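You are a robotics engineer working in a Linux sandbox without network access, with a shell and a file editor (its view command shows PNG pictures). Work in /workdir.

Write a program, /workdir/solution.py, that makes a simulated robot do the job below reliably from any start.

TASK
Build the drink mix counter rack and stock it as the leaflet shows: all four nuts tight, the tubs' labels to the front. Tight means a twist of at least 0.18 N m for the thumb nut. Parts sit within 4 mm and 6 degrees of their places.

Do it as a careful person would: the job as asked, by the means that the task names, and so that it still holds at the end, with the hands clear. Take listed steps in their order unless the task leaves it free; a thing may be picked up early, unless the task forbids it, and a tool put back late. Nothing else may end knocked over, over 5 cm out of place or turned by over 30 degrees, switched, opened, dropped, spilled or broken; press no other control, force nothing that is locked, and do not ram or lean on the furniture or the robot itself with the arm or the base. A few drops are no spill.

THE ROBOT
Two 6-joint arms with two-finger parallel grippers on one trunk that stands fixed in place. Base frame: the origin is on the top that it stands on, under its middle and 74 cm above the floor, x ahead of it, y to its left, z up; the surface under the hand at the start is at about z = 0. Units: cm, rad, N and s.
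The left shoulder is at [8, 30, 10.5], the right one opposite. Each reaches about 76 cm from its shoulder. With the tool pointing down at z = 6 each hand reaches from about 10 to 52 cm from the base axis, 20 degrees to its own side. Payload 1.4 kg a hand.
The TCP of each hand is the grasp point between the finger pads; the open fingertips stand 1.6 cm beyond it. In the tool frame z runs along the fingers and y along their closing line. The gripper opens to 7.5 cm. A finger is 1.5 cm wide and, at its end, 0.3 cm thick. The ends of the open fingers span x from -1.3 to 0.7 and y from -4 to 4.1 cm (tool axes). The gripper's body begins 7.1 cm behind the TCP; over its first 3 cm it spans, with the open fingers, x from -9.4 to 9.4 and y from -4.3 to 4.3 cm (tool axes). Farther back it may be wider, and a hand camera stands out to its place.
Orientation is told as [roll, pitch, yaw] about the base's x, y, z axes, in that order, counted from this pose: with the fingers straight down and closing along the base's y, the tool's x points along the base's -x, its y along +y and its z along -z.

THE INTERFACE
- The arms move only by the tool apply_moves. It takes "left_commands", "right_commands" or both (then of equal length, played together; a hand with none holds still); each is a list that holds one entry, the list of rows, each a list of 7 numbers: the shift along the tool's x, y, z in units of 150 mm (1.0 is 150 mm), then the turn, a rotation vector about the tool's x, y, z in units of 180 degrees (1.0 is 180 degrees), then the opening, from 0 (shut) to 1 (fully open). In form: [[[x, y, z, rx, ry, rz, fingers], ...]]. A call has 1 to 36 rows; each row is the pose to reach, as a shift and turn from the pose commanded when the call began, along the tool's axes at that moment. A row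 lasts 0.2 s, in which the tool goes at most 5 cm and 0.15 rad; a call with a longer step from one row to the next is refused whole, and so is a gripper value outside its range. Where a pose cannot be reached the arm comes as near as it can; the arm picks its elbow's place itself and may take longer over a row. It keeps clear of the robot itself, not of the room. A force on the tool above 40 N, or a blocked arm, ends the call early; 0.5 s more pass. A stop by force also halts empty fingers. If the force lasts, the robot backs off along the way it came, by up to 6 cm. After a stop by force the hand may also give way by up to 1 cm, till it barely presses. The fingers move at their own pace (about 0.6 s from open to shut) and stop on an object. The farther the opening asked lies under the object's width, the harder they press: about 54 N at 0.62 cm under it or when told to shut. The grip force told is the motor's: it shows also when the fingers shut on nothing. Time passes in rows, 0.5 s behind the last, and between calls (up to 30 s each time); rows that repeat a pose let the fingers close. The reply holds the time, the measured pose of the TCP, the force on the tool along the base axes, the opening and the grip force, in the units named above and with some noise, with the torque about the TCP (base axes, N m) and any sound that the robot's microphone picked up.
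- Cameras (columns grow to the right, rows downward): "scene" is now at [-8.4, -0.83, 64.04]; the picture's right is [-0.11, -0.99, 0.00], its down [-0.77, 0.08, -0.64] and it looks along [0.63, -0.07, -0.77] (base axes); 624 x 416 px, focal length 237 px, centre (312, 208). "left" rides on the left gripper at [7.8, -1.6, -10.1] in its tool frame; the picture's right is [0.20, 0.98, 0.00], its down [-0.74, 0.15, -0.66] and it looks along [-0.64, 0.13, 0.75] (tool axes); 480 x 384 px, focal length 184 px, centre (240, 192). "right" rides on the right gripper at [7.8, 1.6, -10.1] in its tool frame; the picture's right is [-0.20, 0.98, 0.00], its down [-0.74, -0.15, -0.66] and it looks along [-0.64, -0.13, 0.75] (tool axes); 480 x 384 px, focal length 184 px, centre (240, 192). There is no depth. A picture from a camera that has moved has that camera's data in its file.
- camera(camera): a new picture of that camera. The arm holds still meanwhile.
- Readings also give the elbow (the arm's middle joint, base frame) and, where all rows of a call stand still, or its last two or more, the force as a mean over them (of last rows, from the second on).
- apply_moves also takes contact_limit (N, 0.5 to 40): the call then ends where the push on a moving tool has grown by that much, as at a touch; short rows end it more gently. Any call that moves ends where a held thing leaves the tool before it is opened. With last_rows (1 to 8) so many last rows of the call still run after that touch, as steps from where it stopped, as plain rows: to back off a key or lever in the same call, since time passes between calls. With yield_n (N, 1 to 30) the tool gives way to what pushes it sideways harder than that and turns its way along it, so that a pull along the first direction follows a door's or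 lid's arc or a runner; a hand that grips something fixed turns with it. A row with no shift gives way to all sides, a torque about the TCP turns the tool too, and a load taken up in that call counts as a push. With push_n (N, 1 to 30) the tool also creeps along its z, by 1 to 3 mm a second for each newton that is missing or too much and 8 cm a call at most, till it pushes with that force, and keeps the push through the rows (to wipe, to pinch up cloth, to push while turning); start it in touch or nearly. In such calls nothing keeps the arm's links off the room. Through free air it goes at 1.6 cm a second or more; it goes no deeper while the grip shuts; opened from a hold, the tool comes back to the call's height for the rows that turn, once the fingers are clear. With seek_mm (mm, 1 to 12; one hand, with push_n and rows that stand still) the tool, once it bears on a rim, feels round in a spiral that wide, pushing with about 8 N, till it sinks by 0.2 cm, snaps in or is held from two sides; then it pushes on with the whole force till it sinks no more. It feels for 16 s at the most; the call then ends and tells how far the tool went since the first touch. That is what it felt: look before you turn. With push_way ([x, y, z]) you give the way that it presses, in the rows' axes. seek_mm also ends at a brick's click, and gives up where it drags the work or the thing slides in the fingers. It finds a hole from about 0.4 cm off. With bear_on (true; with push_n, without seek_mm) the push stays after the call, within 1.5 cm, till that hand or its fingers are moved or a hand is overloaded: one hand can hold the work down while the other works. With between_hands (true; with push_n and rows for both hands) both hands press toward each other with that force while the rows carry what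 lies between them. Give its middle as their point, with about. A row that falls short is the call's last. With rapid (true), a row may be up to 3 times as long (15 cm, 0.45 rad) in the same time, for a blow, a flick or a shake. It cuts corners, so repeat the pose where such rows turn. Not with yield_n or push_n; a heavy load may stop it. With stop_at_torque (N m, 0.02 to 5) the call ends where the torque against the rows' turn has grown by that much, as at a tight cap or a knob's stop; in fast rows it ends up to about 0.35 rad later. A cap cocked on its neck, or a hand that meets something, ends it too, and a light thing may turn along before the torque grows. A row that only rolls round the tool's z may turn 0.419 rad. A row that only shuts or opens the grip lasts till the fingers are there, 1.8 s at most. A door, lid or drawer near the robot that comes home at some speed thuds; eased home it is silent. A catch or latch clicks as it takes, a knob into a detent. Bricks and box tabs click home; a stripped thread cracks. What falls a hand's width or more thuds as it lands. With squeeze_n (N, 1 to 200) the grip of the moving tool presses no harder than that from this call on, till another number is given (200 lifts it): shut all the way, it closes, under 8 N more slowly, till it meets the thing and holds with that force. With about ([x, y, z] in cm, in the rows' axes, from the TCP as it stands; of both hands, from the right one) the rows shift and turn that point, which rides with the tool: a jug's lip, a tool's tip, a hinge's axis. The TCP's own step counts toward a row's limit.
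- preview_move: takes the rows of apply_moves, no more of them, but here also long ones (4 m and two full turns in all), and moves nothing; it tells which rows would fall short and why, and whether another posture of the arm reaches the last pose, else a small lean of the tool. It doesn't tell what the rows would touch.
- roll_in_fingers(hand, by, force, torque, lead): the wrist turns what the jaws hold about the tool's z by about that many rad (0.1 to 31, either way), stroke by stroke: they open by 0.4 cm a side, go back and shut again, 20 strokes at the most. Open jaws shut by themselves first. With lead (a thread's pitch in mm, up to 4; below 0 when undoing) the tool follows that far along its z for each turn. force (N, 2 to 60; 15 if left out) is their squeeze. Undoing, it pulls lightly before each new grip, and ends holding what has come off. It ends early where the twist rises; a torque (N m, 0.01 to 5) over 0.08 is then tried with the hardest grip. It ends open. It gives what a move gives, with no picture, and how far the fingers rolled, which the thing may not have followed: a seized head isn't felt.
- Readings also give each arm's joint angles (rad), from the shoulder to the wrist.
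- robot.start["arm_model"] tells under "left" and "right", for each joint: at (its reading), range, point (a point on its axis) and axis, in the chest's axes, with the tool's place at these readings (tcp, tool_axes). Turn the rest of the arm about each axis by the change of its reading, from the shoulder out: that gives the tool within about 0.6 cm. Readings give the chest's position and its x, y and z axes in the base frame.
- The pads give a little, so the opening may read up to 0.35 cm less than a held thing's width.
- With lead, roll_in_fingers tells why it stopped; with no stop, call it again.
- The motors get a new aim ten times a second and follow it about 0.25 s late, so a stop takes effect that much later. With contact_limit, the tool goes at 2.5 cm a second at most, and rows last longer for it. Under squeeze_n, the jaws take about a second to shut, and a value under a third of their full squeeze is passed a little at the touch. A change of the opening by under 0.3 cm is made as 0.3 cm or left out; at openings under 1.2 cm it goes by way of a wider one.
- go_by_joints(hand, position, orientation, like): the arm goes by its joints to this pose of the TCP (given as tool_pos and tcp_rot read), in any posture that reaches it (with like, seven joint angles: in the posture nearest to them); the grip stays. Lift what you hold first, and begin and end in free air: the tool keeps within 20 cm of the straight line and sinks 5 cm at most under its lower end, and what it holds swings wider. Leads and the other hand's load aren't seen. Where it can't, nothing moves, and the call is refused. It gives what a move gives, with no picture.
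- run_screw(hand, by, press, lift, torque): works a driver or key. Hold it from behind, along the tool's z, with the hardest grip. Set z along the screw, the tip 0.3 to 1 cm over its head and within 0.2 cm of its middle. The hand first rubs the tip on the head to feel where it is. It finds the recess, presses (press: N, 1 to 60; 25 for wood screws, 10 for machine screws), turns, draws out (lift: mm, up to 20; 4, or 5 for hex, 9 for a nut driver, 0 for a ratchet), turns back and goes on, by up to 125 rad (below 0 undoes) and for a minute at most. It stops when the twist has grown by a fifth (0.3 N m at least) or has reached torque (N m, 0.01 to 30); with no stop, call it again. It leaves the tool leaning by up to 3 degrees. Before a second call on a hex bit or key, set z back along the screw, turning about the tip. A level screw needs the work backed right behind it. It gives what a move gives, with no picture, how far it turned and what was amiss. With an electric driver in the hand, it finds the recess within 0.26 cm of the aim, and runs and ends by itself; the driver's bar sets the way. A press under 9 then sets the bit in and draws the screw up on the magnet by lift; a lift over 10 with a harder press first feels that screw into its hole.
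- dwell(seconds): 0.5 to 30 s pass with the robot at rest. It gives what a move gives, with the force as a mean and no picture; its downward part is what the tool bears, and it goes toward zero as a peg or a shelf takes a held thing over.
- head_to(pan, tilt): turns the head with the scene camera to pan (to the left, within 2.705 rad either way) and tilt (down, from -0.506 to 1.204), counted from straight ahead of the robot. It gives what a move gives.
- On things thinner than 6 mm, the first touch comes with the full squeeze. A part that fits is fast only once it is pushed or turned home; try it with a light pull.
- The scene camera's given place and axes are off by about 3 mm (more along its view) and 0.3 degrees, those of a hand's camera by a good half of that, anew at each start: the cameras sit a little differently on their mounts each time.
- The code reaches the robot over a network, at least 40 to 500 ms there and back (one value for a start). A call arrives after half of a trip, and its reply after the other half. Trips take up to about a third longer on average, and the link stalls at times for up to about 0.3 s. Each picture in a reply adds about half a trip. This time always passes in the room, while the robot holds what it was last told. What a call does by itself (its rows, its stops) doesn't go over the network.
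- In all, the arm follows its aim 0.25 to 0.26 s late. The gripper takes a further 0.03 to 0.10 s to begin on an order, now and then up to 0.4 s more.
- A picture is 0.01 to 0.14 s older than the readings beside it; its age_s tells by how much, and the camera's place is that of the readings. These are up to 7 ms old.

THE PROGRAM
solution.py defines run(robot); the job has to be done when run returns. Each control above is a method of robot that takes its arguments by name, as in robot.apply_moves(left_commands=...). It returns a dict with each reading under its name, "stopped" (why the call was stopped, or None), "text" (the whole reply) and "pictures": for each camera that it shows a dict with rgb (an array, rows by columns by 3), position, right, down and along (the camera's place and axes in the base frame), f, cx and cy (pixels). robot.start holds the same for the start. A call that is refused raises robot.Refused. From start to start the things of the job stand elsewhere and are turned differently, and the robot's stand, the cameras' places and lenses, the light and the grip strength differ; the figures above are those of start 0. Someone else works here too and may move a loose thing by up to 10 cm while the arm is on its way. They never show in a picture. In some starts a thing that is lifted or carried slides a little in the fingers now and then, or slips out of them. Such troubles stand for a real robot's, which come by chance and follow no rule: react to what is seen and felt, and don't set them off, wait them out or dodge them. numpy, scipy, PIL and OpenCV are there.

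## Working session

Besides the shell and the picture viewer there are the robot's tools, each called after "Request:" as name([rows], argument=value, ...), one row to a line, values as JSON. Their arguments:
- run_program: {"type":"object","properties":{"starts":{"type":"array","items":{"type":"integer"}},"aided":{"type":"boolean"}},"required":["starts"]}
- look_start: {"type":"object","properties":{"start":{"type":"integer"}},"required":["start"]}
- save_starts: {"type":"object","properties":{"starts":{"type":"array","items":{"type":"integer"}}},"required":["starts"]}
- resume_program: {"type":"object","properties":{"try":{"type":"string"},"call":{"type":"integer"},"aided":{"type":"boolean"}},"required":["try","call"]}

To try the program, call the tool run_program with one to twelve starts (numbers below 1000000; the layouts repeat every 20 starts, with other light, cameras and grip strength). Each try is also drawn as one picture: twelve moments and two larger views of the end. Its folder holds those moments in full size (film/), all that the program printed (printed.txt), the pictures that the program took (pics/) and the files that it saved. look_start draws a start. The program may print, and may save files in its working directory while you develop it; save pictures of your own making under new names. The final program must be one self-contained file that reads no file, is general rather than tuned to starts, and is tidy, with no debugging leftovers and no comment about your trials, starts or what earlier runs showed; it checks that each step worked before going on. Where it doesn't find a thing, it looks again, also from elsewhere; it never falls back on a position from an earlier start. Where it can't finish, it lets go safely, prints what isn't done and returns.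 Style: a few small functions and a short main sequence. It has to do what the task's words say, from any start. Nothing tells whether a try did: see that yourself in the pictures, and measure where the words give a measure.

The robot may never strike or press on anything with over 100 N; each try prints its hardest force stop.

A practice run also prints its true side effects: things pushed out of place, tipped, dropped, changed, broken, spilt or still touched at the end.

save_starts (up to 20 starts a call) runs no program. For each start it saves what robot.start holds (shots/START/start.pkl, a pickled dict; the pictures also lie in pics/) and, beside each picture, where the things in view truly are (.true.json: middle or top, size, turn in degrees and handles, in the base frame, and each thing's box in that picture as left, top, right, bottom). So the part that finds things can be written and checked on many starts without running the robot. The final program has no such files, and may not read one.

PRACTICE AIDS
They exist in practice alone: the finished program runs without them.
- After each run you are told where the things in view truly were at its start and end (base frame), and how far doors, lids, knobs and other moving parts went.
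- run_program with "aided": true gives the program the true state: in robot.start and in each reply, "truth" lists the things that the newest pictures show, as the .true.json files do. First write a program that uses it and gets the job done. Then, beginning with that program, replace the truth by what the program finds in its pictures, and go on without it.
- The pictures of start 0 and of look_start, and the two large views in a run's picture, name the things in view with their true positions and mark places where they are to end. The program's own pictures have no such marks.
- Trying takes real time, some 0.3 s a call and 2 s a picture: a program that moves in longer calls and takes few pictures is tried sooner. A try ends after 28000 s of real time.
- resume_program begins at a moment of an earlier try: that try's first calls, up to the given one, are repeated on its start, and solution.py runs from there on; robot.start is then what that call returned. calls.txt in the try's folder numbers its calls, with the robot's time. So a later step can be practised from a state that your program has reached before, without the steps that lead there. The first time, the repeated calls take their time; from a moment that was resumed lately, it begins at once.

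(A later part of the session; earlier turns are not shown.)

```bash
cd /workdir; cat src/e_find.py; cat tools/dry.py tools/dryall.sh
```

```text
# ---------------------------------------------------------------- finding the parts

def grid(*axes):
    return np.array(list(itertools.product(*axes)), float)


def ring(radius, z, count=8):
    return np.array([(radius * np.cos(a), radius * np.sin(a), z) for a in np.arange(count) * 2 * np.pi / count])


# Ranges of log(red / green), log(blue / green) and log(green), each counted from the table's.
TINTS = {"grey": ((-0.2, -0.03), (0.07, 0.4), (-0.15, 0.9)), "dark": ((-0.3, 0), (0.05, 0.45), (-3, -0.1)),
         "white": ((-0.12, 0.03), (0.04, 0.3), (0.2, 1.2)), "teal": ((-2, -0.2), (-0.1, 0.4), (-1.5, 0.3)),
         "brass": ((0.02, 0.4), (-3, -0.35), (-1.3, 0.8)),
         "lemon": ((-0.12, 0.15), (-3, -0.35), (-0.6, 1)), "orange": ((0.16, 0.9), (-3, -0.35), (-1.2, 0.6))}
IN_HOLDER = [("frame", shift(5.2, 0, PLATE)), ("frame", shift(0, 0, PLATE)), ("sign", planar(-5.2, 0, np.pi / 2, PLATE))]
PLAY_IN_SLOT = {"frame": spread((0.1, 0.15, 0.03), (0.2, 1.2, 0.5)), "sign": spread((0.4, 0.1, 0.03), (2, 0.2, 0.4))}
# For each kind: a tint, points that show it, and their weight. Points of negative weight must not show it.
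# A round part is taken to have its -y toward the camera.
PATCHES = {
    "base": [("grey", grid((-8, -4, 0, 4, 8), (-8, -4, 0, 4, 8.5), [PLATE]), 0.6),
             ("dark", grid((-SPAN, SPAN), range(-7, 9, 3), [1.8]), 0.4),
             ("grey", grid((-8, -4, 0, 4, 8), (-11.5, 12), [PLATE]), -0.3)],
    "holder": [("teal", grid([-5.2], range(-11, 12, 2), (3.5, 7.5)), 0.5),
               ("dark", np.r_[grid((0, 5.2), [7.6], range(4, 20, 3)), grid((0, 5.2), range(-7, 8, 3), [3])], 0.5)],
    "shelf": [("white", grid(np.linspace(-11.7, 11.7, 9), (-1.7, 0, 1.7), [0.6]), 1),
              ("white", np.r_[grid((-10.5, 0, 10.5), (-4, 4), [0.4]), grid((-14, 14), (-2, 0, 2), [0.4])], -0.7)],
    **{flavour: [(flavour, grid((-1.3, 0, 1.3), [-1.9], (4.8, 5.3, 5.8)), 0.7), (flavour, ring(1.3, TUB_HEIGHT), 0.3),
                 (flavour, grid((-3.2, 3.2), (-1, 1), (4, 6)), -0.5)] for flavour in ("lemon", "orange")},
    "nut": [("brass", ring(0.8, 1.3), 1), ("brass", ring(2.4, 1), -0.8)],
    "frame": [("dark", np.r_[grid([0], range(-7, 9, 3), [0.9]), grid([0], [7.6], range(3, 19, 3)),
                             grid([0], [0.2], (3, 6, 9)), [(0, -7, 2.7), (0, -3, 2.7), (0, 4, 9.3)]], 1),
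              ("dark", np.r_[grid([0], [4], (4, 6, 13, 17)), grid([0], (-4, 10.5), (7, 10))], -0.5)],
}
LOOSE = {"base": [None], "holder": [None], "shelf": [None] * 2, "tub": ["lemon", "orange"] * 3, "nut": [None] * 4}
FARTHEST = {"base": 50, "holder": 56, "shelf": 52, "tub": 66, "nut": 54, "frame": 60, "sign": 60}
CONVINCING = {"base": 1.1, "holder": 1.25, "shelf": 1.05, "tub": 1.25, "nut": 1.6, "frame": 1.25}
TABLE = grid(np.arange(3, 66, 0.6), np.arange(-60, 58, 0.6), [0])


class Colours:
    """A view's colours, counted from those of the table, and where the arms hide it."""

    def __init__(self, world, view):
        self.view, self.to_camera = view, inv(view.owner.camera_pose())
        arms = np.uint8(~view.free)
        for ball in world.balls_in(view):
            centre = carry(self.to_camera, ball[:3])
            if centre[2] > ball[3]:
                cv2.circle(arms, np.int32(view.project(centre)), int(view.focal * ball[3] / centre[2]), 1, -1)
        self.free = arms == 0
        red, green, blue = np.log(view.smooth + 6).transpose(2, 0, 1)
        self.logs = np.dstack([red - green, blue - green, green])
        values, shown = self.at(self.logs, grid(range(0, 52), range(-40, 40), [0]))
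        if shown.any():
            self.logs -= np.median(values[shown], axis=0)

    def at(self, image, points):
        """The image's values at these points of the room, and which of them show."""
        points = carry(self.to_camera, points)
        index = self.view.index(self.view.project(points))
        return image[index], self.free[index] & (points[..., 2] > 3)

    def tint(self, name):
        low, high = np.array(TINTS[name]).T
        return cv2.GaussianBlur(np.float32(((self.logs > low) & (self.logs < high)).all(2)), (0, 0), 0.7)

    def outline_fits(self, shape, poses):
        """From 0 to 1: how well the shape's edges lie on the picture's at each of these poses."""
        poses, fits = self.to_camera @ poses, np.zeros(len(poses))
        eyes = -np.einsum("nij,ni->nj", poses[:, :3, :3], poses[:, :3, 3])
        sides = np.round(1.5 * eyes / norm(eyes, axis=1, keepdims=True)) @ (1, 5, 25)
        for group in (sides == side for side in np.unique(sides)):
            eye = eyes[group].mean(0)
            middles, halves = shape.edges(eye)
            some = RANDOM.permutation(np.flatnonzero(~shape.hides(eye, middles)))[:80]
            points, ends = (carry_each(poses[group], p[some]) for p in (middles, middles + halves))
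            pixels, cap = self.view.project(points), self.view.focal * (0.5 if shape.round else 1) / norm(points, axis=2)
            fits[group] = 1 - self.view.mismatch(pixels, self.view.project(ends) - pixels, cap + 1)
        return fits

    def poses_to_try(self, thing, places, rest):
        if thing.shape.round and abs(rest[2, 2]) > 0.99:
            x, y, _ = (self.view.owner.camera_pose()[:3, 3] - places).T
            yaws = np.arctan2(x, -y)
        else:
            if thing.kind != "nut":
                places = places[np.unique(np.round(places / 1.3), axis=0, return_index=True)[1]]
            yaws = np.arange(0, 180 if thing.kind in ("base", "shelf") else 360, 15 if thing.shape.round else 7.5) * DEG
            places, yaws = np.repeat(places, len(yaws), 0), np.tile(yaws, len(places))
        poses = planar_each(*places.T[:2], yaws) @ resting(thing.shape, rest)
        poses[:, 2, 3] += places[:, 2]
        return poses

    def likely_poses(self, thing, places, rest):
        """The poses at these places that suit the part best by colour and outline, with their colour's score."""
        poses, scores = self.poses_to_try(thing, places, rest), 0
        for name, points, weight in PATCHES[thing.flavour or thing.kind]:
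            values, shown = self.at(self.tint(name), carry_each(poses, points))
            scores += weight * np.where(shown, values, 0.3).mean(1)
        best = np.argsort(-scores)[:min(8000, (scores > 0.3).sum())]
        poses, scores = poses[best], scores[best]
        merits, marks = scores + 1.5 * self.outline_fits(thing.shape, poses), carry_each(poses, grid([0], [0], (0, 5)))
        for _ in range(10 if upright(rest) else 5):
            if merits.any():
                best = merits.argmax()
                yield poses[best], scores[best]
                merits[norm(marks - marks[best], axis=2).max(1) < 2.5] = 0

    def front_shows(self, base):
        """Above zero if the orange edge lies where the base's front is taken to be."""
        redness = []
        for side in (-1, 1):
            points = grid(range(-11, 12), side * np.arange(9.1, 10, 0.2), [0.7]).reshape(23, -1, 3)
            values, shown = self.at(self.logs[..., 0] - 0.3 * self.logs[..., 1], carry(base.pose(), points))
            redness.append(np.median(np.where(shown, values, 0.1).max(1)))
        return redness[0] - redness[1]


def free_places(world, thing, within, anyhow):
    """Where the part may lie: on the table, or if it may have fallen anyhow, on the other parts' floors too."""
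    others = [t for t in world.things if not t.lost and not t.rides_on(thing)]
    floors = [carry(t.pose(), grid(*map(np.arange, t.shape.low[0, :2], t.shape.high[0, :2], (0.6, 0.6)),
                                   t.shape.high[0, 2:])) for t in others if anyhow and t.kind in ("base", "holder", "shelf")]
    places = np.concatenate([TABLE, *floors])
    places = places[(norm(places[:, :2] - thing.place()[:2], axis=1) < within) & (places[:, 0] < FARTHEST[thing.kind])]
    places = places[(world.right_end - 6 < places[:, 1]) & (places[:, 1] < world.left_end + 6)]
    for other in others:
        places = places[other.shape.distance(carry(inv(other.pose()), places + [0, 0, 1])) > 0.9]
    return places


def search(world, view, thing, within=np.inf, needed=FITS, anyhow=False):
    """Looks for a loose part at most that far from its last place; anyhow: it may have fallen. Tells if it was found."""
    places, rests = free_places(world, thing, within, anyhow), RESTS[thing.kind][:None if anyhow else 1]
    colours, sight, belief = Colours(world, view), world.sight(view), world.belief
    group, yaw = [t for t in world.things if t.rides_on(thing)], yaw_of(thing.pose())
    before, results = (belief.means(), belief.cov.copy(), thing.parent, thing.missing), []
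    for guess, score in [found for rest in rests if len(places) for found in colours.likely_poses(thing, places, rest)]:
        if results and score < max(results)[0] - 1.1:
            continue
        if thing.kind == "base" and np.cos(yaw_of(guess) - yaw) < 0:
            guess = guess @ turn(z=np.pi)
        thing.put(None, guess, ON_TABLE * [2, 2, 1, 1, 1, 2.5] if upright(guess) else TUMBLED)
        thing.missing = False
        if not upright(guess):
            thing.rest_on(carry(guess, thing.shape.middles)[:, 2].min())
        seen = fit(belief, sight, group, needed).get(thing)
        sure = seen and seen.fits and seen.count > 25 and score + seen.quality > CONVINCING[thing.kind] - 0.15 * anyhow
        alone = all(t is thing or t.lost or norm(t.place() - thing.place()) > 2 for t in world.all(thing.kind))
        if sure and alone:
            results.append((score + seen.quality + 0.05 * upright(guess), len(results), belief.means(), belief.cov))
        belief.set_means(before[0])
        belief.cov, thing.parent, thing.missing = before[1].copy(), *before[2:]
    if results:
        *_, means, belief.cov = max(results)
        belief.set_means(means)
        thing.parent, thing.missing, thing.placed, thing.confirmed, thing.clues = None, False, False, False, 0.0
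        thing.play = ON_TABLE if upright(thing.pose()) else TUMBLED
    return bool(results)


def survey(world, things, anyhow=False):
    """Searches for these parts with the scene camera, also turning the head. Returns those not found."""
    pan, tilt = world.robot.start["head pan, tilt"]
    for more_pan, more_tilt in ((0, 0), (-0.4, -0.1), (0.4, 0)):
        world.robot.head_to(pan=pan + more_pan, tilt=min(tilt + more_tilt, 1.2))
        view = world.view(world.head)
        world.study(view)
        things = [thing for thing in things if not search(world, view, thing, anyhow=anyhow)]
        if not things:
            break
    return things


def expect_parts(world):
    """Enters the parts of the job, all still missing. Returns those that lie on the table."""
    parts = [world.add(kind, np.eye(4), flavour=flavour) for kind, flavours in LOOSE.items() for flavour in flavours]
    for kind, local in IN_HOLDER:
        world.add(kind, local, PLAY_IN_SLOT[kind], world.all("holder")[0]).missing = False
    return parts


def fence(world, colours):
    """Marks the leaflet that leans behind the tubs, and the neighbours' things on either side, as being in the way."""
    places = np.array([t.place() for t in world.things if not t.lost])
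    world.right_end, world.left_end = places[:, 1].min() - 7, max(41, places[:, 1].max() + 7)
    xs, middle = np.arange(44, 62, 0.5), world.all("base")[0].place()[1] + 3
    paleness = colours.at(colours.logs[..., 1:].sum(2), grid(xs, middle + np.arange(-18, 19), [0]))[0].reshape(len(xs), -1)
    foot = xs[np.median(paleness[3:] - paleness[:-3], axis=1).argmax()]
    world.block([(0, 15), (-24, 26), (0, 35)], shift(foot - 1, middle) @ turn(y=22 * DEG))
    world.block([(12, 70), (-90, world.right_end), (0, 7)])
    world.block([(52, 70), (-90, world.right_end), (0, 32)])
    world.block([(-5, 60), (world.left_end + 3, 90), (0, 13)])
    world.block([(30, 60), (world.left_end + 5, 90), (0, 32)])


# A tub's wall by bearing from the middle of its label and by height, and where that wall is printed white.
BEARING, HEIGHT = np.meshgrid(np.arange(360), np.arange(0.9, 4.2, 0.2))
WALL = np.dstack([2.02 * np.sin(BEARING * DEG), -2.02 * np.cos(BEARING * DEG), HEIGHT])
WHITE = (abs((BEARING + 179.5) % 360 - 180) < 52) | (abs(BEARING - 123.5) < 35.5) & (abs(HEIGHT - 2.53) < 1.33)


def read_label(world, view, tub):
    """Adds to the tub's clues how badly each of its turns explains the picture, and turns it to the best."""
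    T, camera = tub.pose(), view.owner.camera_pose()
    points, outward = carry(T, WALL), (WALL * [0.5, 0.5, 0]) @ T[:3, :3].T
    rays = camera[:3, 3] - points
    distance, pixels = norm(rays, axis=2), view.project(carry(inv(camera), points))
    facing = (rays * outward).sum(2) / distance
    shown = (facing > 0.2) & view.free[view.index(pixels)]
    if shown.sum() < 200 or distance.mean() > 40:
        return
    shown[shown] = ~hidden(camera[:3, 3], (points + 0.15 * outward)[shown], world.solids(), world.balls_in(view))
    rgb = cv2.remap(np.float32(view.rgb), np.float32(pixels), None, cv2.INTER_LINEAR) + 5
    white = np.clip((rgb[..., 2] / rgb[..., :2].max(2) - 0.35) / 0.5, 0, 1)
    against = shown * facing ** 2 * (20 / distance) ** 3 * (1 - 2 * white)
    tub.clues = tub.clues + np.fft.irfft(np.fft.rfft(against) * np.fft.rfft(WHITE).conj()).mean(0)
    best = int(gaussian_filter1d(tub.clues, 2, mode="wrap").argmin())
    tub.mean, tub.clues = tub.mean @ turn(z=best * DEG), np.roll(tub.clues - tub.clues[best], -best)


def label_doubt(tub):
    """By how many degrees the tub's turn may be off."""
    return abs(np.arange(-180, 180))[np.roll(tub.clues * np.ones(360), 180) < 0.6].max()
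"""Dry run: perfect perception and execution, to test planning on a saved start."""
import sys,pickle,time,glob,json,os
exec(open('/workdir/tools/sol.py').read())
N=int(sys.argv[1]); VERB=len(sys.argv)>2
start=pickle.load(open(f'/workdir/shots/{N}/start.pkl','rb'))
truth=json.load(open(glob.glob(f'/workdir/shots/{N}/pics/*scene*.true.json')[0]))
truth=truth if isinstance(truth,list) else truth.get('things',truth)
class Refused(Exception): pass
class R: pass
R.start=start; R.Refused=Refused
T0=time.time(); ROWS=[0]; EV=[]
def log(*a):
    s=' '.join(map(str,a))
    if VERB: print(f'{time.time()-T0:.0f}',s)
    if s.startswith(('TROUBLE','drag','move_on_table')) or 'plan' in s: EV.append(s)
w=World(R)
SEED=int(os.environ.get('SEED',0)); rng=np.random.default_rng(N+100+1000*SEED); RANDOM=np.random.default_rng(SEED)
for a in w.arms:
    a.mean[:3]=np.array([1.4,.35*a.sign,-.3])+rng.normal(size=3)*.3; a.mean[3:6]=rng.normal(size=3)*.5*DEG
    a.mean[12:18]=np.array([0,0,0,2,0,0])*DEG+rng.normal(size=6)*np.array([.6,.6,.6,1.5,1.5,4])*DEG
parts=expect_parts(w)
for k,fl,T,e in truth_list(truth):
    t=next((t for t in parts if t.kind==k and t.flavour==fl and t.missing),None)
    if t: t.mean=planar(*T[:2,3],yaw_of(T)); t.missing=False; t.confirmed=True
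h=w.all('holder')[0]
sg=[T for k,fl,T,e in truth_list(truth) if k=='sign'][0]
fr=min([T for k,fl,T,e in truth_list(truth) if k=='frame'],key=lambda T:norm(T[:3,3]-sg[:3,3]))
h.mean=planar(*fr[:2,3],yaw_of(fr)); h.missing=False
if carry(inv(h.mean),sg[:3,3])[0]>0: print('holder flipped?')
if any(t.missing for t in parts): print('missing',[str(t) for t in parts if t.missing])
for t in parts:
    if t.missing: t.missing=False; t.mean=planar(22+rng.random()*8,30+rng.random()*6,0)
fence(w,Colours(w,w.head.view(start['pictures']['scene'])))
def move(aims,**o):
    for a,rows in aims.items(): a.q=np.array(rows[-1])-0; a.lead=np.zeros(6); ROWS[0]+=len(rows)+3
def follow(self,path,free=True,**o):
    self.q=np.array(path[-1]); ROWS[0]+=len(path)+3
Arm.follow=follow
def grip(self,gap,force=200):
    self.opening=min(gap,FULL_GAP); self.gap=self.opening; ROWS[0]+=5
    if gap==0:
        t=min(w.things,key=lambda t:t.shape.distance(carry(inv(t.pose()),[self.pose()[:3,3]+self.pose()[:3,2]]))[0]); self.gap=GRIPS[t.kind].least
Arm.grip=grip
holds_it=lambda a,t:True
shows=lambda w,a,t:True
label_doubt=lambda t:0
def search_near(w,place,things,*a):
    for t in things: t.missing=False
    return []
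def drag(w,base,way):
    count,holds=plan_drag(w,base,way); log('drag',count,'of',len(way))
    if count<min(3,len(way)): raise Trouble('the hands cannot slide the base on')
    w.park(w.right)
    for arm,g in zip(w.arms,holds): close_in(w,arm,base,g)
    base.put(None,way[count-1]@planar(*rng.normal(size=3)*[.3,.3,.02]),ON_TABLE)
    for arm,g in zip(w.arms,holds):
        arm.q=arm.solve(base.pose()@g)[0][0]; arm.grip(2.84)
    for arm in w.arms: back_off(w,arm)
def fit_nut(w,side,level):
    if not nut_on(w,side,level): set_nut(w,side,level)
    nut=nut_on(w,side,level); foot=stud(w,side,level)[:3,3]
    ranges={arm:free_turn(w,arm,nut,foot) for arm in w.arms}; arm=max(ranges,key=lambda a:np.ptp(ranges[a])); low,high=ranges[arm]
    log('   plan turn',arm.side,round((high-low)/DEG))
    if high-low<25*DEG: raise Trouble('neither hand can turn a nut')
    w.work_with(arm).grip(LOOSE_GAP); reach(w,arm,*[nut_tool(foot,high,t) for t in (3,2.3)])
    arm.advance(nut_tool(foot,high)); nut.mean=nut.mean@shift(z=-.55); back_off(w,arm)
for a in w.arms: a.q=a.solve(a.parked())[0][0]
out=[]
try:
    for step,*args in [(set_base,),(fit_frame,1),(fit_frame,-1),(fit_shelf,'lower'),(fit_shelf,'upper'),*[(fit_nut,s,l) for l in STEPS for s in (1,-1)],(fit_sign,),*[(stock,l,p) for l in STOCK for p in (0,1,-1)]]:
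        EV.clear(); attempt(w,step,*args)
        out.append(step.__name__.replace('fit_','')[:2]+''.join('D' if e.startswith('drag') else 'm' if e.startswith('move_on') else '!' if e.startswith('TROUBLE') else '' for e in EV)+''.join(':'+e.split()[-1] for e in EV if 'plan turn' in e))
        out[-1]+=''.join(e[e.index(']')+1:] for e in EV if 'plan site' in e)
        for e in dict.fromkeys(EV):
            if e.startswith('TROUBLE'): print('  ',N,args,e)
    for arm in w.arms: w.park(arm)
except Trouble as e:
    for x in dict.fromkeys(EV):
        if x.startswith('TROUBLE'): print('  ',x)
    print('  FAIL',N,step.__name__,args,e); os.makedirs('/tmp/dry',exist_ok=True); os.chdir('/tmp/dry'); R.start=start; checkpoint(w,f'dry{N}')
b=w.all('base')[0]
print(N,f'cpu {time.time()-T0:.0f} rows {ROWS[0]*.2:.0f}s',b.place()[:2].round(),round(yaw_of(b.pose())/DEG),' '.join(out))
#!/bin/bash
cd /workdir; export OMP_NUM_THREADS=1 OPENBLAS_NUM_THREADS=1
echo ${@:-$(seq 0 19)} | tr ' ' '\n' | xargs -P 2 -I{} sh -c 'timeout 280 python3 tools/dry.py {} 2>&1 | grep -v ^checkpoint | tail -n 8 | grep -v "^missing" | cut -c1-220'
```

```bash
cd /workdir; cat src/a_shapes.py
```

```text
"""Builds the drink mix counter rack and stocks it.

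Lengths are in cm and angles in rad; a pose is a 4 x 4 matrix, a twist is (shift, turn). One Kalman filter holds
the calibration of arms and cameras and the poses of all parts; every picture updates it by the parts' edges.
"""
import functools
import itertools
from typing import NamedTuple

import cv2
import numpy as np
from scipy.ndimage import gaussian_filter1d
from scipy.sparse.csgraph import dijkstra
from scipy.spatial import KDTree
from scipy.spatial.distance import cdist
from scipy.spatial.transform import Rotation

DEG = np.pi / 180
RANDOM = np.random.default_rng(0)
norm = np.linalg.norm


class Trouble(Exception):
    """A step did not work."""


# ---------------------------------------------------------------- poses

def pose(axes=np.eye(3), place=(0, 0, 0)):
    T = np.eye(4)
    T[:3, :3], T[:3, 3] = axes, place
    return T


def shift(x=0, y=0, z=0):
    return pose(place=(x, y, z))


def turn(x=0, y=0, z=0):
    return pose(Rotation.from_rotvec([x, y, z]).as_matrix())


def planar(x, y, yaw, z=0):
    return shift(x, y, z) @ turn(z=yaw)


def inv(T):
    return pose(T[:3, :3].T, -T[:3, :3].T @ T[:3, 3])


def carry(T, points):
    return np.asarray(points, float) @ T[:3, :3].T + T[:3, 3]


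def planar_each(x, y, yaw):
    poses = np.tile(np.eye(4), (len(x), 1, 1))
    poses[:, 0, 3], poses[:, 1, 3] = x, y
    poses[:, :3, :3] = Rotation.from_rotvec(np.outer(yaw, (0, 0, 1))).as_matrix()
    return poses


def carry_each(poses, points):
    return points @ poses[:, :3, :3].transpose(0, 2, 1) + poses[:, None, :3, 3]


def from_twist(v):
    return shift(*v[:3]) @ turn(*v[3:])


def to_twist(T):
    return np.r_[T[:3, 3], Rotation.from_matrix(T[:3, :3]).as_rotvec()]


def between(A, B, part):
    return A @ from_twist(part * to_twist(inv(A) @ B))


def cross_matrix(v):
    return np.cross(np.eye(3), v)


def adjoint(T):
    """Turns a twist in T's axes into one in the outer frame."""
    R = T[:3, :3]
    return np.block([[R, cross_matrix(T[:3, 3]) @ R], [np.zeros((3, 3)), R]])


def yaw_of(T):
    return np.arctan2(T[1, 0], T[0, 0])


def lean_of(T):
    return np.arccos(np.clip(T[2, 2], -1, 1))


def wrap(angle):
    return (angle + np.pi) % (2 * np.pi) - np.pi


def spread(cm, degrees):
    """Six standard deviations from one or three for the shift and one or three for the turn."""
    return np.r_[np.broadcast_to(cm, 3), np.broadcast_to(degrees, 3) * DEG]


DOWN = pose(np.diag([-1.0, 1, -1]))


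def pointing(place, yaw, pitch=0.0, roll=0.0):
    """A tool pose: fingers down, the camera's side away from `yaw`, tips swung toward `yaw` by `pitch`."""
    return shift(*place) @ turn(z=yaw) @ turn(x=roll) @ turn(y=-pitch) @ DOWN


# ---------------------------------------------------------------- the parts' shapes

class Shape:
    """Boxes (x, y, z ranges), upright rounds (x, y, radius, bottom, top) and hole rims (x, y, radius, z).
    At the height of the seam, the rounds' ends do not show as edges."""

    def __init__(self, boxes=(), rounds=(), rims=(), seam=None, spacing=1.6):
        boxes = np.array(boxes, float).reshape(-1, 3, 2)
        self.low, self.high = boxes.min(2), boxes.max(2)
        self.rounds, self.round = list(rounds), not len(boxes)
        blocks = [(*(low + high) / 2, *(high - low) / 2, 0) for low, high in zip(self.low, self.high)]
        blocks += [(x, y, (bottom + top) / 2, 0, 0, (top - bottom) / 2, r) for x, y, r, bottom, top in rounds]
        self.blocks = np.float32(blocks).T[..., None].copy()
        circles = [*rims, *[(x, y, r, z) for x, y, r, *ends in rounds if r > 0.5 for z in ends if z != seam]]
        pieces = [*self.box_edges(), *[piece for circle in circles for piece in self.circle_edges(*circle)]]
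        self.middles, self.halves = np.array(pieces).transpose(1, 0, 2)
        self.points = self.filling(spacing)
        self.centre = (self.middles.min(0) + self.middles.max(0)) / 2
        self.radius = norm(self.middles - self.centre, axis=1).max() + 0.5

    def box_edges(self):
        """Short pieces (middle, half vector) of those box edges that are edges of the whole."""
        for low, high, axis in [(l, h, a) for l, h in zip(self.low, self.high) for a in range(3)]:
            along, u, v = np.roll(np.eye(3), -axis, 0)
            size = high - low
            count = max(1, round(size[axis]))
            half = along * size / count / 2
            around = np.array([[t * half + 0.02 * (i * u + j * v) for i in (-1, 1) for j in (-1, 1)]
                               for t in (-0.7, 0.7)])
            for i, j, k in itertools.product((0, 1), (0, 1), range(count)):
                middle = low + size * (i * u + j * v) + half * (2 * k + 1)
                probes = (middle + around)[:, :, None]
                filled = ((probes > self.low) & (probes < self.high)).all(3).any(2).sum(1)
                if (filled % 2).all():
                    yield middle, half

    @staticmethod
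    def circle_edges(x, y, r, z):
        count = 24 if r > 1 else 12
        for a in np.arange(count) * 2 * np.pi / count:
            yield (x + r * np.cos(a), y + r * np.sin(a), z), np.array([-np.sin(a), np.cos(a), 0]) * r * np.pi / count

    def edges(self, eye):
        """All edge pieces, with the rounds' outlines as they show from the eye."""
        middles, halves = [self.middles], [self.halves]
        for x, y, r, bottom, top in self.rounds:
            away = eye[:2] - (x, y)
            sides = np.arctan2(away[1], away[0]) + np.array([-1, 1]) * np.arccos(min(1, r / norm(away)))
            count = max(2, round(top - bottom + 1))
            heights = bottom + (np.arange(count) + 0.5) / count * (top - bottom)
            middles.append([(x + r * np.cos(a), y + r * np.sin(a), z) for a in sides for z in heights])
            halves.append([(0, 0, (top - bottom) / count / 2)] * (2 * count))
        return np.concatenate(middles), np.concatenate(halves)

    def hides(self, eye, points, skin=0.015):
        """Which points the shape hides from the eye."""
        rays = points - eye
        rays[abs(rays) < 1e-9] = 1e-9
        a, b = (self.low + skin - eye) / rays[:, None], (self.high - skin - eye) / rays[:, None]
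        enter, leave = np.minimum(a, b).max(2), np.maximum(a, b).min(2)
        hidden = ((enter < leave) & (enter < 1) & (leave > 0)).any(1)
        for x, y, r, bottom, top in self.rounds:
            start = eye[:2] - (x, y)
            square, mixed = (rays[:, :2] ** 2).sum(1), rays[:, :2] @ start
            root = np.sqrt(np.maximum(mixed ** 2 - square * (start @ start - (r - 2 * skin) ** 2), 0))
            a, b = (bottom + skin - eye[2]) / rays[:, 2], (top - skin - eye[2]) / rays[:, 2]
            enter = np.maximum((-mixed - root) / square, np.minimum(a, b))
            leave = np.minimum((-mixed + root) / square, np.maximum(a, b))
            hidden |= (enter < leave) & (enter < 1) & (leave > 0)
        return hidden

    def distance(self, points):
        """From each point to the shape; below zero inside."""
        def combined(a, b):
            return np.sqrt(np.maximum(a, 0) ** 2 + np.maximum(b, 0) ** 2) + np.minimum(np.maximum(a, b), 0)

        x, y, z = abs(np.float32(points.T)[:, None] - self.blocks[:3]) - self.blocks[3:6]
        return combined(combined(x, y) - self.blocks[6], z).min(0)

    def filling(self, spacing):
        """Points that stand for the shape when it is moved among others."""
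        grids = [itertools.product(*[np.linspace(a, b, int((b - a) / spacing) + 2) for a, b in zip(low, high)])
                 for low, high in zip(self.low, self.high)]
        walls = [(x + r * np.cos(a), y + r * np.sin(a), z) for x, y, r, *ends in self.rounds
                 for a in np.arange(8) * np.pi / 4 for z in np.linspace(*ends, 3)]
        points = np.array([*itertools.chain(*grids), *self.middles, *walls])
        return points[np.unique(np.round(points / spacing * 1.3), axis=0, return_index=True)[1]]


# The rack's axes: x across it, y from the orange front edge to the back, z up. Origins lie in the bottom faces.
SPAN = 10.7
PLATE, CHANNEL_TOP, CHANNEL_Y = 1.0, 2.6, 0.28
STEPS = {"lower": (-4.8, 3.6), "upper": (2.62, 10.2)}
STUD = 1.7
SLOT_Y, SLOT_BOTTOM, POST_TOP = 7.62, 16.7, 19.4
SHELF_FLOOR, POCKET = 0.4, 5.35
NOTCH, SIGN_HEIGHT = 1.2, 7.2
NUT_HEIGHT, TUB_HEIGHT = 1.5, 6.2
BAR = (-0.59, 0.59)

SHAPES = {
    "base": Shape([[(-12.5, 12.5), (-9.25, 9.75), (0, PLATE)], [(-12.35, 12.35), (-9.75, -9.25), (0, PLATE)]]
                  + [[(x + side * 0.77, x + side * 1.05), (-8.7, 9.25), (0.5, CHANNEL_TOP)]
                     for x in (-SPAN, SPAN) for side in (-1, 1)]
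                  + [[(x - 1.05, x + 1.05), ends, (0.5, CHANNEL_TOP)]
                     for x in (-SPAN, SPAN) for ends in ((-8.7, -8.4), (8.95, 9.25))]),
    "frame": Shape([[BAR, (-8.5, 8.5), (0, 1.8)], [BAR, (-8.5, 1.12), (0, STEPS["lower"][1])],
                    [BAR, (-0.68, 1.12), (0, STEPS["upper"][1])], [BAR, (-0.68, 8.5), (8.42, STEPS["upper"][1])],
                    [BAR, (6.74, 8.5), (0, SLOT_BOTTOM)], [BAR, (6.74, SLOT_Y - 0.24), (0, POST_TOP)],
                    [BAR, (SLOT_Y + 0.24, 8.5), (0, POST_TOP)]],
                   rounds=[(0, y, 0.27, z, z + STUD) for y, z in STEPS.values()]),
    "shelf": Shape([[(-12.5, 12.5), (-2.8, 2.8), (0, SHELF_FLOOR)]]
                   + [[(-8.46, 8.46), (side * 2.45, side * 2.8), (0, 1.79)] for side in (-1, 1)]
                   + [[(x - 0.14, x + 0.14), (-2.7, 2.7), (0, 1.2)] for x in (-7.95, -2.74, 2.74, 7.95)],
                   rims=[(x, 0, 0.36, SHELF_FLOOR) for x in (-SPAN, SPAN)]),
    "sign": Shape([[(-12.5, 12.5), (-0.19, 0.19), (NOTCH, SIGN_HEIGHT)],
                   [(-9.92, 9.92), (-0.19, 0.19), (0, SIGN_HEIGHT)]]),
    "nut": Shape(rounds=[(0, 0, 1.27, 0.51, NUT_HEIGHT), (0, 0, 0.69, 0, 0.51)], rims=[(0, 0, 0.28, NUT_HEIGHT)]),
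    "tub": Shape(rounds=[(0, 0, 2.02, 0, 4.44), (0, 0, 2.13, 4.44, TUB_HEIGHT)], seam=4.44),
    "holder": Shape([[(-7.05, 7.05), (-9.5, 9.5), (0, 0.9)]]
                    + [[(x + side * gap, x + side * (gap + 0.58)), (-8.35, 8.35), (0, 2.58)]
                       for x, gap in ((-5.22, 0.4), (0, 0.8), (5.22, 0.8)) for side in (-1, 1)]),
}

# The turns in which a part can lie on the table, first the usual one. A nut that is left at 104 degrees tips on.
RESTS = {"base": [turn()], "holder": [turn()], "shelf": [turn()], "sign": [],
         "frame": [turn(y=side * np.pi / 2) for side in (1, -1)],
         "nut": [turn(x=-tilt * DEG) for tilt in (0, 48.7, 90, 104, 180)], "tub": [turn(), turn(x=-88.6 * DEG)]}


def resting(shape, rest):
    return shift(z=-carry(rest, shape.middles)[:, 2].min()) @ rest


def upright(T):
    return lean_of(T) < 15 * DEG
```

```bash
cd /workdir; cat src/b_belief.py
```

```text
# ---------------------------------------------------------------- what is known, and how well

class Belief:
    """The filter's covariance. Each member keeps its own mean, and has `slots`, `mean` and `nudge`."""

    def __init__(self):
        self.cov = np.zeros((0, 0))
        self.members = []

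    def join(self, member, sigma):
        first = len(self.cov)
        self.cov = np.pad(self.cov, (0, len(sigma)))
        self.members.append(member)
        slots = np.arange(first, len(self.cov))
        self.loosen(slots, sigma)
        return slots

    def loosen(self, slots, sigma, keep=1.0):
        self.cov[slots] *= np.reshape(keep, (-1, 1))
        self.cov[:, slots] *= keep
        self.cov[slots, slots] += np.square(sigma)

    def means(self):
        return [member.mean for member in self.members]

    def set_means(self, means, change=None):
        for member, mean in zip(self.members, means):
            member.mean = mean
            if change is not None:
                member.nudge(change[member.slots])

    def measure(self, H, surprise, sigma):
        gain = self.cov @ H.T @ np.linalg.inv(H @ self.cov @ H.T + np.diag(np.square(sigma)))
        self.set_means(self.means(), gain @ surprise)
        self.shrink(gain @ H @ self.cov)

    def shrink(self, amount):
        self.cov -= (amount + amount.T) / 2


class Thing:
    """A part, whose pose is kept in its parent's frame: the table's (None), a hand's or another part's."""

    def __init__(self, belief, kind, local, play, parent=None, flavour=None):
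        self.belief, self.kind, self.flavour, self.parent = belief, kind, flavour, parent
        self.shape, self.mean, self.play = SHAPES[kind], local, play
        self.slots = belief.join(self, play)
        self.placed, self.missing, self.confirmed, self.clues = False, True, False, 0.0

    def __str__(self):
        return f"{self.flavour} {self.kind}" if self.flavour else self.kind

    @property
    def lost(self):
        return self.missing or isinstance(self.parent, Thing) and self.parent.lost

    def nudge(self, change):
        if change.any():
            self.mean = self.mean @ from_twist(change)

    def pose(self):
        return self.parent.pose() @ self.mean if self.parent else self.mean

    def place(self):
        return self.pose()[:3, 3]

    def jacobian(self):
        J = self.parent.jacobian() if self.parent else np.zeros((6, len(self.belief.cov)))
        J[:, self.slots] += adjoint(self.pose())
        return J

    def relative_jacobian(self, other):
        """How this part's twist against another member, in its own axes, hangs on the filter's state."""
        return adjoint(inv(self.pose())) @ (self.jacobian() - (other.jacobian() if other else 0))

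    def doubt(self):
        """How unsure its place in its parent is, in cm."""
        variances = np.diag(self.belief.cov)[self.slots]
        return np.sqrt(variances[:3].sum() + variances[3:].sum() * self.shape.radius ** 2 * (not self.shape.round))

    def rides_on(self, other):
        return self is other or isinstance(self.parent, Thing) and self.parent.rides_on(other) or self.parent is other

    def attach(self, parent):
        change = np.eye(len(self.belief.cov))
        change[self.slots] = self.relative_jacobian(parent)
        self.belief.cov = change @ self.belief.cov @ change.T
        self.mean = inv(parent.pose()) @ self.pose() if parent else self.pose()
        self.parent = parent

    def clasp(self, arm, grasp, play):
        """The fingers have shut on it, which centres it between them and squares its flat faces."""
        self.attach(arm)
        self.play = play
        self.loosen(play)
        H = np.zeros((6, len(self.belief.cov)))
        H[:, self.slots] = adjoint(inv(grasp))
        rows = [1] if self.shape.round else [1, 3, 5]
        self.belief.measure(H[rows], -to_twist(self.mean @ grasp)[rows], spread(0.05, 0.5)[rows])

    def loosen(self, sigma):
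        """It may have moved: about the fingers' pads if it is held, else about its own origin."""
        root = (adjoint(inv(self.mean)) if isinstance(self.parent, Arm) else np.eye(6)) * sigma
        self.belief.cov[np.ix_(self.slots, self.slots)] += root @ root.T

    def put(self, parent, local, sigma):
        """Forgets where it was."""
        self.parent, self.mean = parent, local
        self.belief.loosen(self.slots, sigma, keep=0.0)

    def pin(self, local, sigma):
        """Tells the filter where it must lie; a sigma may be huge where nothing is known."""
        H = np.zeros((6, len(self.belief.cov)))
        H[:, self.slots] = np.eye(6)
        self.belief.measure(H, to_twist(inv(self.mean) @ local), sigma)

    def rest_on(self, floor):
        """Tells the filter that its lowest edge lies on a floor of that height; a frame may lean on something."""
        points = carry(self.pose(), self.shape.middles)
        lowest = points[points[:, 2].argmin()]
        H = np.r_[0, 0, 1, lowest[1], -lowest[0], 0] @ self.jacobian()
        self.belief.measure(H[None], [floor - lowest[2]], [0.1 if self.shape.round else 1.0])


class Head:
    """The scene camera, a little off its given pose."""
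    side = "scene"

    def __init__(self, belief):
        self.belief, self.mean, self.given = belief, np.zeros(6), np.eye(4)
        self.slots = belief.join(self, spread((0.3, 0.3, 0.5), 0.3))

    def nudge(self, change):
        self.mean = self.mean + change

    def view(self, picture):
        self.given = given_pose(picture)
        return View(picture, self)

    def camera_pose(self):
        return self.given @ from_twist(self.mean)

    def camera_jacobian(self):
        J = np.zeros((6, len(self.belief.cov)))
        J[:, self.slots] = adjoint(self.camera_pose())
        return J


# ---------------------------------------------------------------- pictures

FITS = 0.55


def given_pose(picture):
    axes = Rotation.from_matrix(np.array([picture["right"], picture["down"], picture["along"]]).T)
    return pose(axes.as_matrix(), picture["position"])


class Lens:
    def __init__(self, picture):
        self.focal = picture["f"]
        self.centre = np.array([picture["cx"], picture["cy"]]) - 0.5
        self.height, self.width = picture["rgb"].shape[:2]

    def project(self, points):
        return points[..., :2] / np.maximum(points[..., 2:], 0.5) * self.focal + self.centre

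    def rays(self, pixels):
        pixels = np.atleast_2d(pixels)
        return np.c_[(pixels - self.centre) / self.focal, np.ones(len(pixels))]

    def index(self, pixels):
        whole = np.rint(pixels).astype(int)
        return np.clip(whole[..., 1], 0, self.height - 1), np.clip(whole[..., 0], 0, self.width - 1)

    def open_part(self, hulls=()):
        """A mask of the picture without its border and without the hulls (points in the camera's frame)."""
        mask = np.zeros((self.height, self.width), np.uint8)
        for hull in hulls:
            cv2.fillConvexPoly(mask, cv2.convexHull(np.rint(self.project(hull)).astype(np.int32)), 1)
        mask = cv2.dilate(mask, np.ones((7, 7)))
        mask[:3] = mask[-3:] = mask[:, :3] = mask[:, -3:] = 1
        return mask == 0


class View(Lens):
    """A picture, ready for looking up edges."""
    BINS = 12

    def __init__(self, picture, owner, hulls=()):
        super().__init__(picture)
        self.owner, self.free, self.rgb = owner, self.open_part(hulls), picture["rgb"]
        self.smooth = cv2.GaussianBlur(self.rgb.astype(np.float32), (0, 0), 0.6)
        gain = 19 / (cv2.GaussianBlur(self.smooth.mean(2), (0, 0), 4)[..., None] + 50)
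        self.slope_x, self.slope_y = cv2.Sobel(self.smooth, -1, 1, 0) * gain, cv2.Sobel(self.smooth, -1, 0, 1) * gain
        self.edge_maps = None

    def edge_distance(self, pixels, tangents):
        """How far each pixel lies from an edge that runs along its tangent."""
        if self.edge_maps is None:
            x, y = self.slope_x, self.slope_y
            xx, xy, yy = (cv2.GaussianBlur((a * b).mean(2), (0, 0), 0.7) for a, b in ((x, x), (x, y), (y, y)))
            angle, size = np.arctan2(2 * xy, xx - yy) / 2, 10 * np.sqrt(np.hypot(xx - yy, 2 * xy))
            edges = cv2.Canny((size * np.cos(angle)).astype(np.int16), (size * np.sin(angle)).astype(np.int16),
                              30, 60, L2gradient=True) > 0
            alike = [edges & self.free & (abs(np.sin(angle - k * np.pi / self.BINS)) < 0.25) for k in range(self.BINS)]
            self.edge_maps = np.array([cv2.distanceTransform(np.uint8(~e), cv2.DIST_L2, 3) for e in alike])
        bins = np.rint(np.arctan2(tangents[..., 0], -tangents[..., 1]) * self.BINS / np.pi).astype(int) % self.BINS
        return self.edge_maps[(bins, *self.index(pixels))]

    def mismatch(self, pixels, tangents, cap):
        """From 0 to 1: how badly each set of edge pieces (the last axis) fits the picture."""
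        cost = np.minimum(self.edge_distance(pixels, tangents) / cap, 1)
        return np.where(self.free[self.index(pixels)], cost, 0.65).mean(-1)

    def nearest_edges(self, pixels, tangents, reach):
        """For each edge piece: its normal, the way along that to an edge of the picture, and a weight."""
        normals = np.c_[-tangents[:, 1], tangents[:, 0]] / norm(tangents, axis=1)[:, None]
        steps = np.arange(-reach - 0.5, reach + 0.6, 0.5)
        probes = (pixels[:, None, None] + steps[:, None, None] * normals[:, None, None]
                  + np.array([[-0.75], [-0.25], [0.25], [0.75]]) * tangents[:, None, None])
        probes = probes.astype(np.float32).reshape(len(pixels), -1, 2)
        slope = sum(cv2.remap(part, probes, None, cv2.INTER_CUBIC) * normals[:, k, None, None]
                    for k, part in enumerate((self.slope_x, self.slope_y)))
        size = np.sqrt((slope.reshape(len(pixels), -1, 4, 3).mean(2) ** 2).mean(2))
        before, at, after = size[:, :-2], size[:, 1:-1], size[:, 2:]
        merit = (at > before) * (at >= after) * (at > 2.5) * at / (at + 12) * np.exp(-1.5 * (steps[1:-1] / reach) ** 2)
        best = np.arange(len(pixels)), merit.argmax(1)
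        found = merit[best] > 0
        bend = np.minimum(before[best] - 2 * at[best] + after[best], -1e-6)
        way = steps[best[1] + 1] + 0.25 * (before[best] - after[best]) / bend
        return normals, way * found, found * at[best] / (at[best] + 8)


def hidden(eye, points, solids, balls):
    """Which points lie behind one of the solids (shape, pose) or balls (x, y, z, radius)."""
    rays = points - eye
    length = norm(rays, axis=1)
    centres = np.r_[balls[:, :3], np.reshape([carry(T, shape.centre) for shape, T in solids], (-1, 3))] - eye
    radii = np.r_[balls[:, 3], [shape.radius for shape, _ in solids]]
    along = np.clip(rays @ centres.T / length[:, None], 0, length[:, None])
    pierced = (centres ** 2).sum(1) - 2 * along * (rays @ centres.T) / length[:, None] + along ** 2 < radii ** 2
    result = pierced[:, :len(balls)].any(1)
    for (shape, T), near in zip(solids, pierced[:, len(balls):].T):
        near = near & ~result
        if near.any():
            result[near] = shape.hides(carry(inv(T), eye), carry(inv(T), points[near]))
    return result


class Sighting:
    """The edge pieces of one part that a view should show."""

    def __init__(self, view, thing, solids, balls):
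        self.view, self.thing = view, thing
        T, eye = thing.pose(), view.owner.camera_pose()[:3, 3]
        self.middles, self.halves = thing.shape.edges(carry(inv(T), eye))
        self.update()
        shown = view.free[view.index(self.pixels)] & (self.points[:, 2] > 3) & (norm(self.tangents, axis=1) > 0.4)
        if shown.any():
            shown[shown] = ~hidden(eye, carry(T, self.middles[shown]), solids, balls)
        self.middles, self.halves, self.count = self.middles[shown], self.halves[shown], shown.sum()
        self.update()
        self.quality, self.fits = 0.0, False

    def update(self):
        """Projects the pieces, and finds how their pixels go with a twist of the part."""
        M = inv(self.view.owner.camera_pose()) @ self.thing.pose()
        self.points = carry(M, self.middles)
        self.pixels = self.view.project(self.points)
        self.tangents = self.view.project(carry(M, self.middles + self.halves)) - self.pixels
        depth = np.maximum(self.points[:, 2], 0.5)[:, None, None]
        by_shift = (M[:2, :3] - self.points[:, :2, None] / depth * M[2, :3]) * self.view.focal / depth
        self.flow = np.concatenate([by_shift, np.cross(self.middles[:, None], by_shift)], axis=2)

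    def by_state(self):
        return adjoint(inv(self.thing.pose())) @ (self.thing.jacobian() - self.view.owner.camera_jacobian())

    def plain(self):
        """Whether enough of the part shows, and near enough, to tell where it has gone."""
        return self.count > 0.3 * len(self.thing.shape.middles) and norm(self.points, axis=1).mean() < 45

    def slop(self):
        """The error that all pieces share, however many there are."""
        cm = 0.005 + 0.25 * norm(self.points, axis=1).mean() / self.view.focal
        return spread(cm, cm / self.thing.shape.radius / DEG)

    def doubt(self):
        """The expected error of the projection, in pixels."""
        H = self.by_state()
        return np.sqrt(np.einsum("nij,jk,nik->n", self.flow, H @ self.thing.belief.cov @ H.T, self.flow).mean())


def anneal(cost, samples, sigma, cap, rounds=7, crowd=1500):
    """Narrows the samples down to the one of least cost(samples, cap); cap is in pixels and shrinks."""
    for k in range(rounds):
        best = samples[np.argsort(cost(samples, max(2.5, cap * 0.72 ** k)))[:crowd // 40]]
        noise = RANDOM.normal(size=(crowd, len(sigma))) * sigma * 0.35 * 0.66 ** k
        samples = np.r_[best, best[RANDOM.integers(len(best), size=crowd)] + noise]
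    return best[0]


def coarse_fit(belief, sightings):
    """The likely change of state that lays the sightings best on the picture's edges."""
    view, H = sightings[0].view, np.vstack([s.by_state() for s in sightings])
    values, vectors = np.linalg.eigh(H @ belief.cov @ H.T)
    useful = values > 1e-10
    root = vectors[:, useful] * np.sqrt(values[useful])
    flow = np.concatenate([s.flow @ root[6 * k:6 * k + 6] for k, s in enumerate(sightings)])
    some = RANDOM.permutation(len(flow))[:160]
    pixels, tangents = (np.concatenate([getattr(s, name) for s in sightings])[some] for name in ("pixels", "tangents"))
    left, sizes, right = np.linalg.svd(flow[some].reshape(-1, root.shape[1]), full_matrices=False)
    modes = (left * sizes)[:, :7].T

    def cost(z, cap):
        return view.mismatch(pixels + (z @ modes).reshape(len(z), -1, 2), tangents, cap) + 0.003 * (z ** 2).sum(1)

    sigma = np.ones(len(modes))
    z = anneal(cost, RANDOM.normal(size=(5000, len(modes))) * 1.3, sigma, min(14, 2 + sizes[0] / np.sqrt(len(some))))
    return belief.cov @ H.T @ (vectors[:, useful] / np.sqrt(values[useful])) @ right[:7].T @ z


def fit(belief, sight, things, needed=FITS):
    """Updates the filter by the edges of these things, if they show where they may be. `sight` makes a Sighting."""
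    before, change = belief.means(), np.zeros(len(belief.cov))
    sightings = [s for s in map(sight, things) if s.count >= 10]
    if sightings and np.mean([s.doubt() for s in sightings]) > 1.3:
        change = coarse_fit(belief, sightings)
    for stage, reach in enumerate((3, 3, 2, 2, 1.5, 1.5)):
        belief.set_means(before, change)
        if stage in (0, 3):
            sightings = [s for s in map(sight, things) if s.count >= 10]
        if not sightings:
            break
        for s in sightings:
            s.update()
        H = np.vstack([s.by_state() for s in sightings])
        slop = np.diag(np.concatenate([s.slop() for s in sightings]) ** 2)
        prior, so_far = H @ belief.cov @ H.T + slop, H @ change
        edges = [s.view.nearest_edges(s.pixels, s.tangents, reach) for s in sightings]
        step = np.zeros(len(H))
        for _ in range(4):
            information, pull = np.zeros_like(prior), np.zeros(len(H))
            for k, (s, (normals, way, weight)) in enumerate(zip(sightings, edges)):
                own, J = slice(6 * k, 6 * k + 6), np.einsum("ni,nij->nj", normals, s.flow)
                miss = way - J @ step[own]
                s.quality = np.mean((weight > 0) & (abs(miss) < 0.8))
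                weight = 1.5 * weight / (1 + (miss / (0.3 * reach)) ** 2) * (stage < 3 or s.quality > 0.9 * needed)
                information[own, own], pull[own] = J.T * weight @ J, J.T * weight @ way
            blend = np.linalg.inv(np.eye(len(H)) + information @ prior)
            force = blend @ (pull + information @ so_far)
            step = prior @ force - so_far
        change = belief.cov @ H.T @ force
    if sum(s.count for s in sightings if s.quality >= needed) > 0.4 * sum(s.count for s in sightings):
        belief.set_means(before, change)
        belief.shrink(belief.cov @ H.T @ blend @ information @ H @ belief.cov)
        for s in sightings:
            s.fits = s.quality >= needed
    else:
        belief.set_means(before)
    return {s.thing: s for s in sightings}
```

```bash
cd /workdir; cat tools/t34.py; cat tools/ld.py; cat tools/lg.sh; ls /tmp/dry; cat tools/t24.py | head -40
```

```text
exec(open('/workdir/tools/ld.py').read())
def diag(w,things,goals):
    h,c=unzip(grasps(things[0].kind))
    f=lambda e:''.join('#' if x<np.inf else '.' for x in e)
    for goal in goals: print('goal',goal[:3,3],[f(efforts(w,a,things[0],[goal],h,False)[0]) for a in w.arms])
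    for t in things: print(t,t.place(),round(yaw_of(t.pose())/DEG),[f(efforts(w,a,t,[t.pose()],h)[0]) for a in w.arms])
    print([(str(t),t.place()[:2].round().tolist()) for t in w.things if not t.parent],w.right_end,w.left_end)
if __name__=='__main__':
  w=load('/tmp/dry/state_dry10.pkl'); H=across(*[stud(w,s,'upper')[:3,3] for s in (-1,1)]); diag(w,w.loose('shelf'),[H,H@turn(z=np.pi)])
  print([(T[:2,3].round().tolist(),round(yaw_of(T)/DEG)) for T,c in free_spots(w,w.loose('shelf')[0],w.arms)][::2])
import sys,pickle,time,glob
exec(open('/workdir/tools/sol.py').read())
def load(path):
    class R: start={};Refused=Exception
    return restore(R,path)
#!/bin/bash
# lg.sh run [grep -v pattern]
cut -c1-400 /workdir/runs/$1*/dev.txt | sed 's/base\[.*//; s/array//g; s/, */ /g; s/  */ /g' | grep -v "${2:-ZZZ}" | cut -c1-${W:-200}
state_dry1.pkl
state_dry10.pkl
state_dry11.pkl
state_dry12.pkl
state_dry14.pkl
state_dry15.pkl
state_dry5.pkl
state_dry6.pkl
state_dry8.pkl
import sys,pickle,time,glob
exec(open('/workdir/tools/sol.py').read())
for d in sorted(glob.glob(sys.argv[1])):
    L=pickle.load(open(d+'/log.pkl','rb'))
    class R:
        start=L[0];k=1
        def head_to(**k): pass
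        def camera(camera): R.k+=1;return L[R.k]
    w=World(R);t0=time.time()
    for a in w.arms: a.read(L[1])
    miss=survey(w,expect_parts(w))
    TL=truth_list(L[2]['truth']+L[3]['truth']+L[4]['truth'])
    es=[]
    for t in w.things:
        if not t.lost and t.kind in('tub','nut','shelf','base'):
            es.append(min([norm(T[:2,3]-t.place()[:2]) for k,fl,T,e in TL if k==t.kind and fl==t.flavour]+[99]))
    print(d[-3:],R.k-1,[str(m) for m in miss],np.round(es,1),round(time.time()-t0,1))
```

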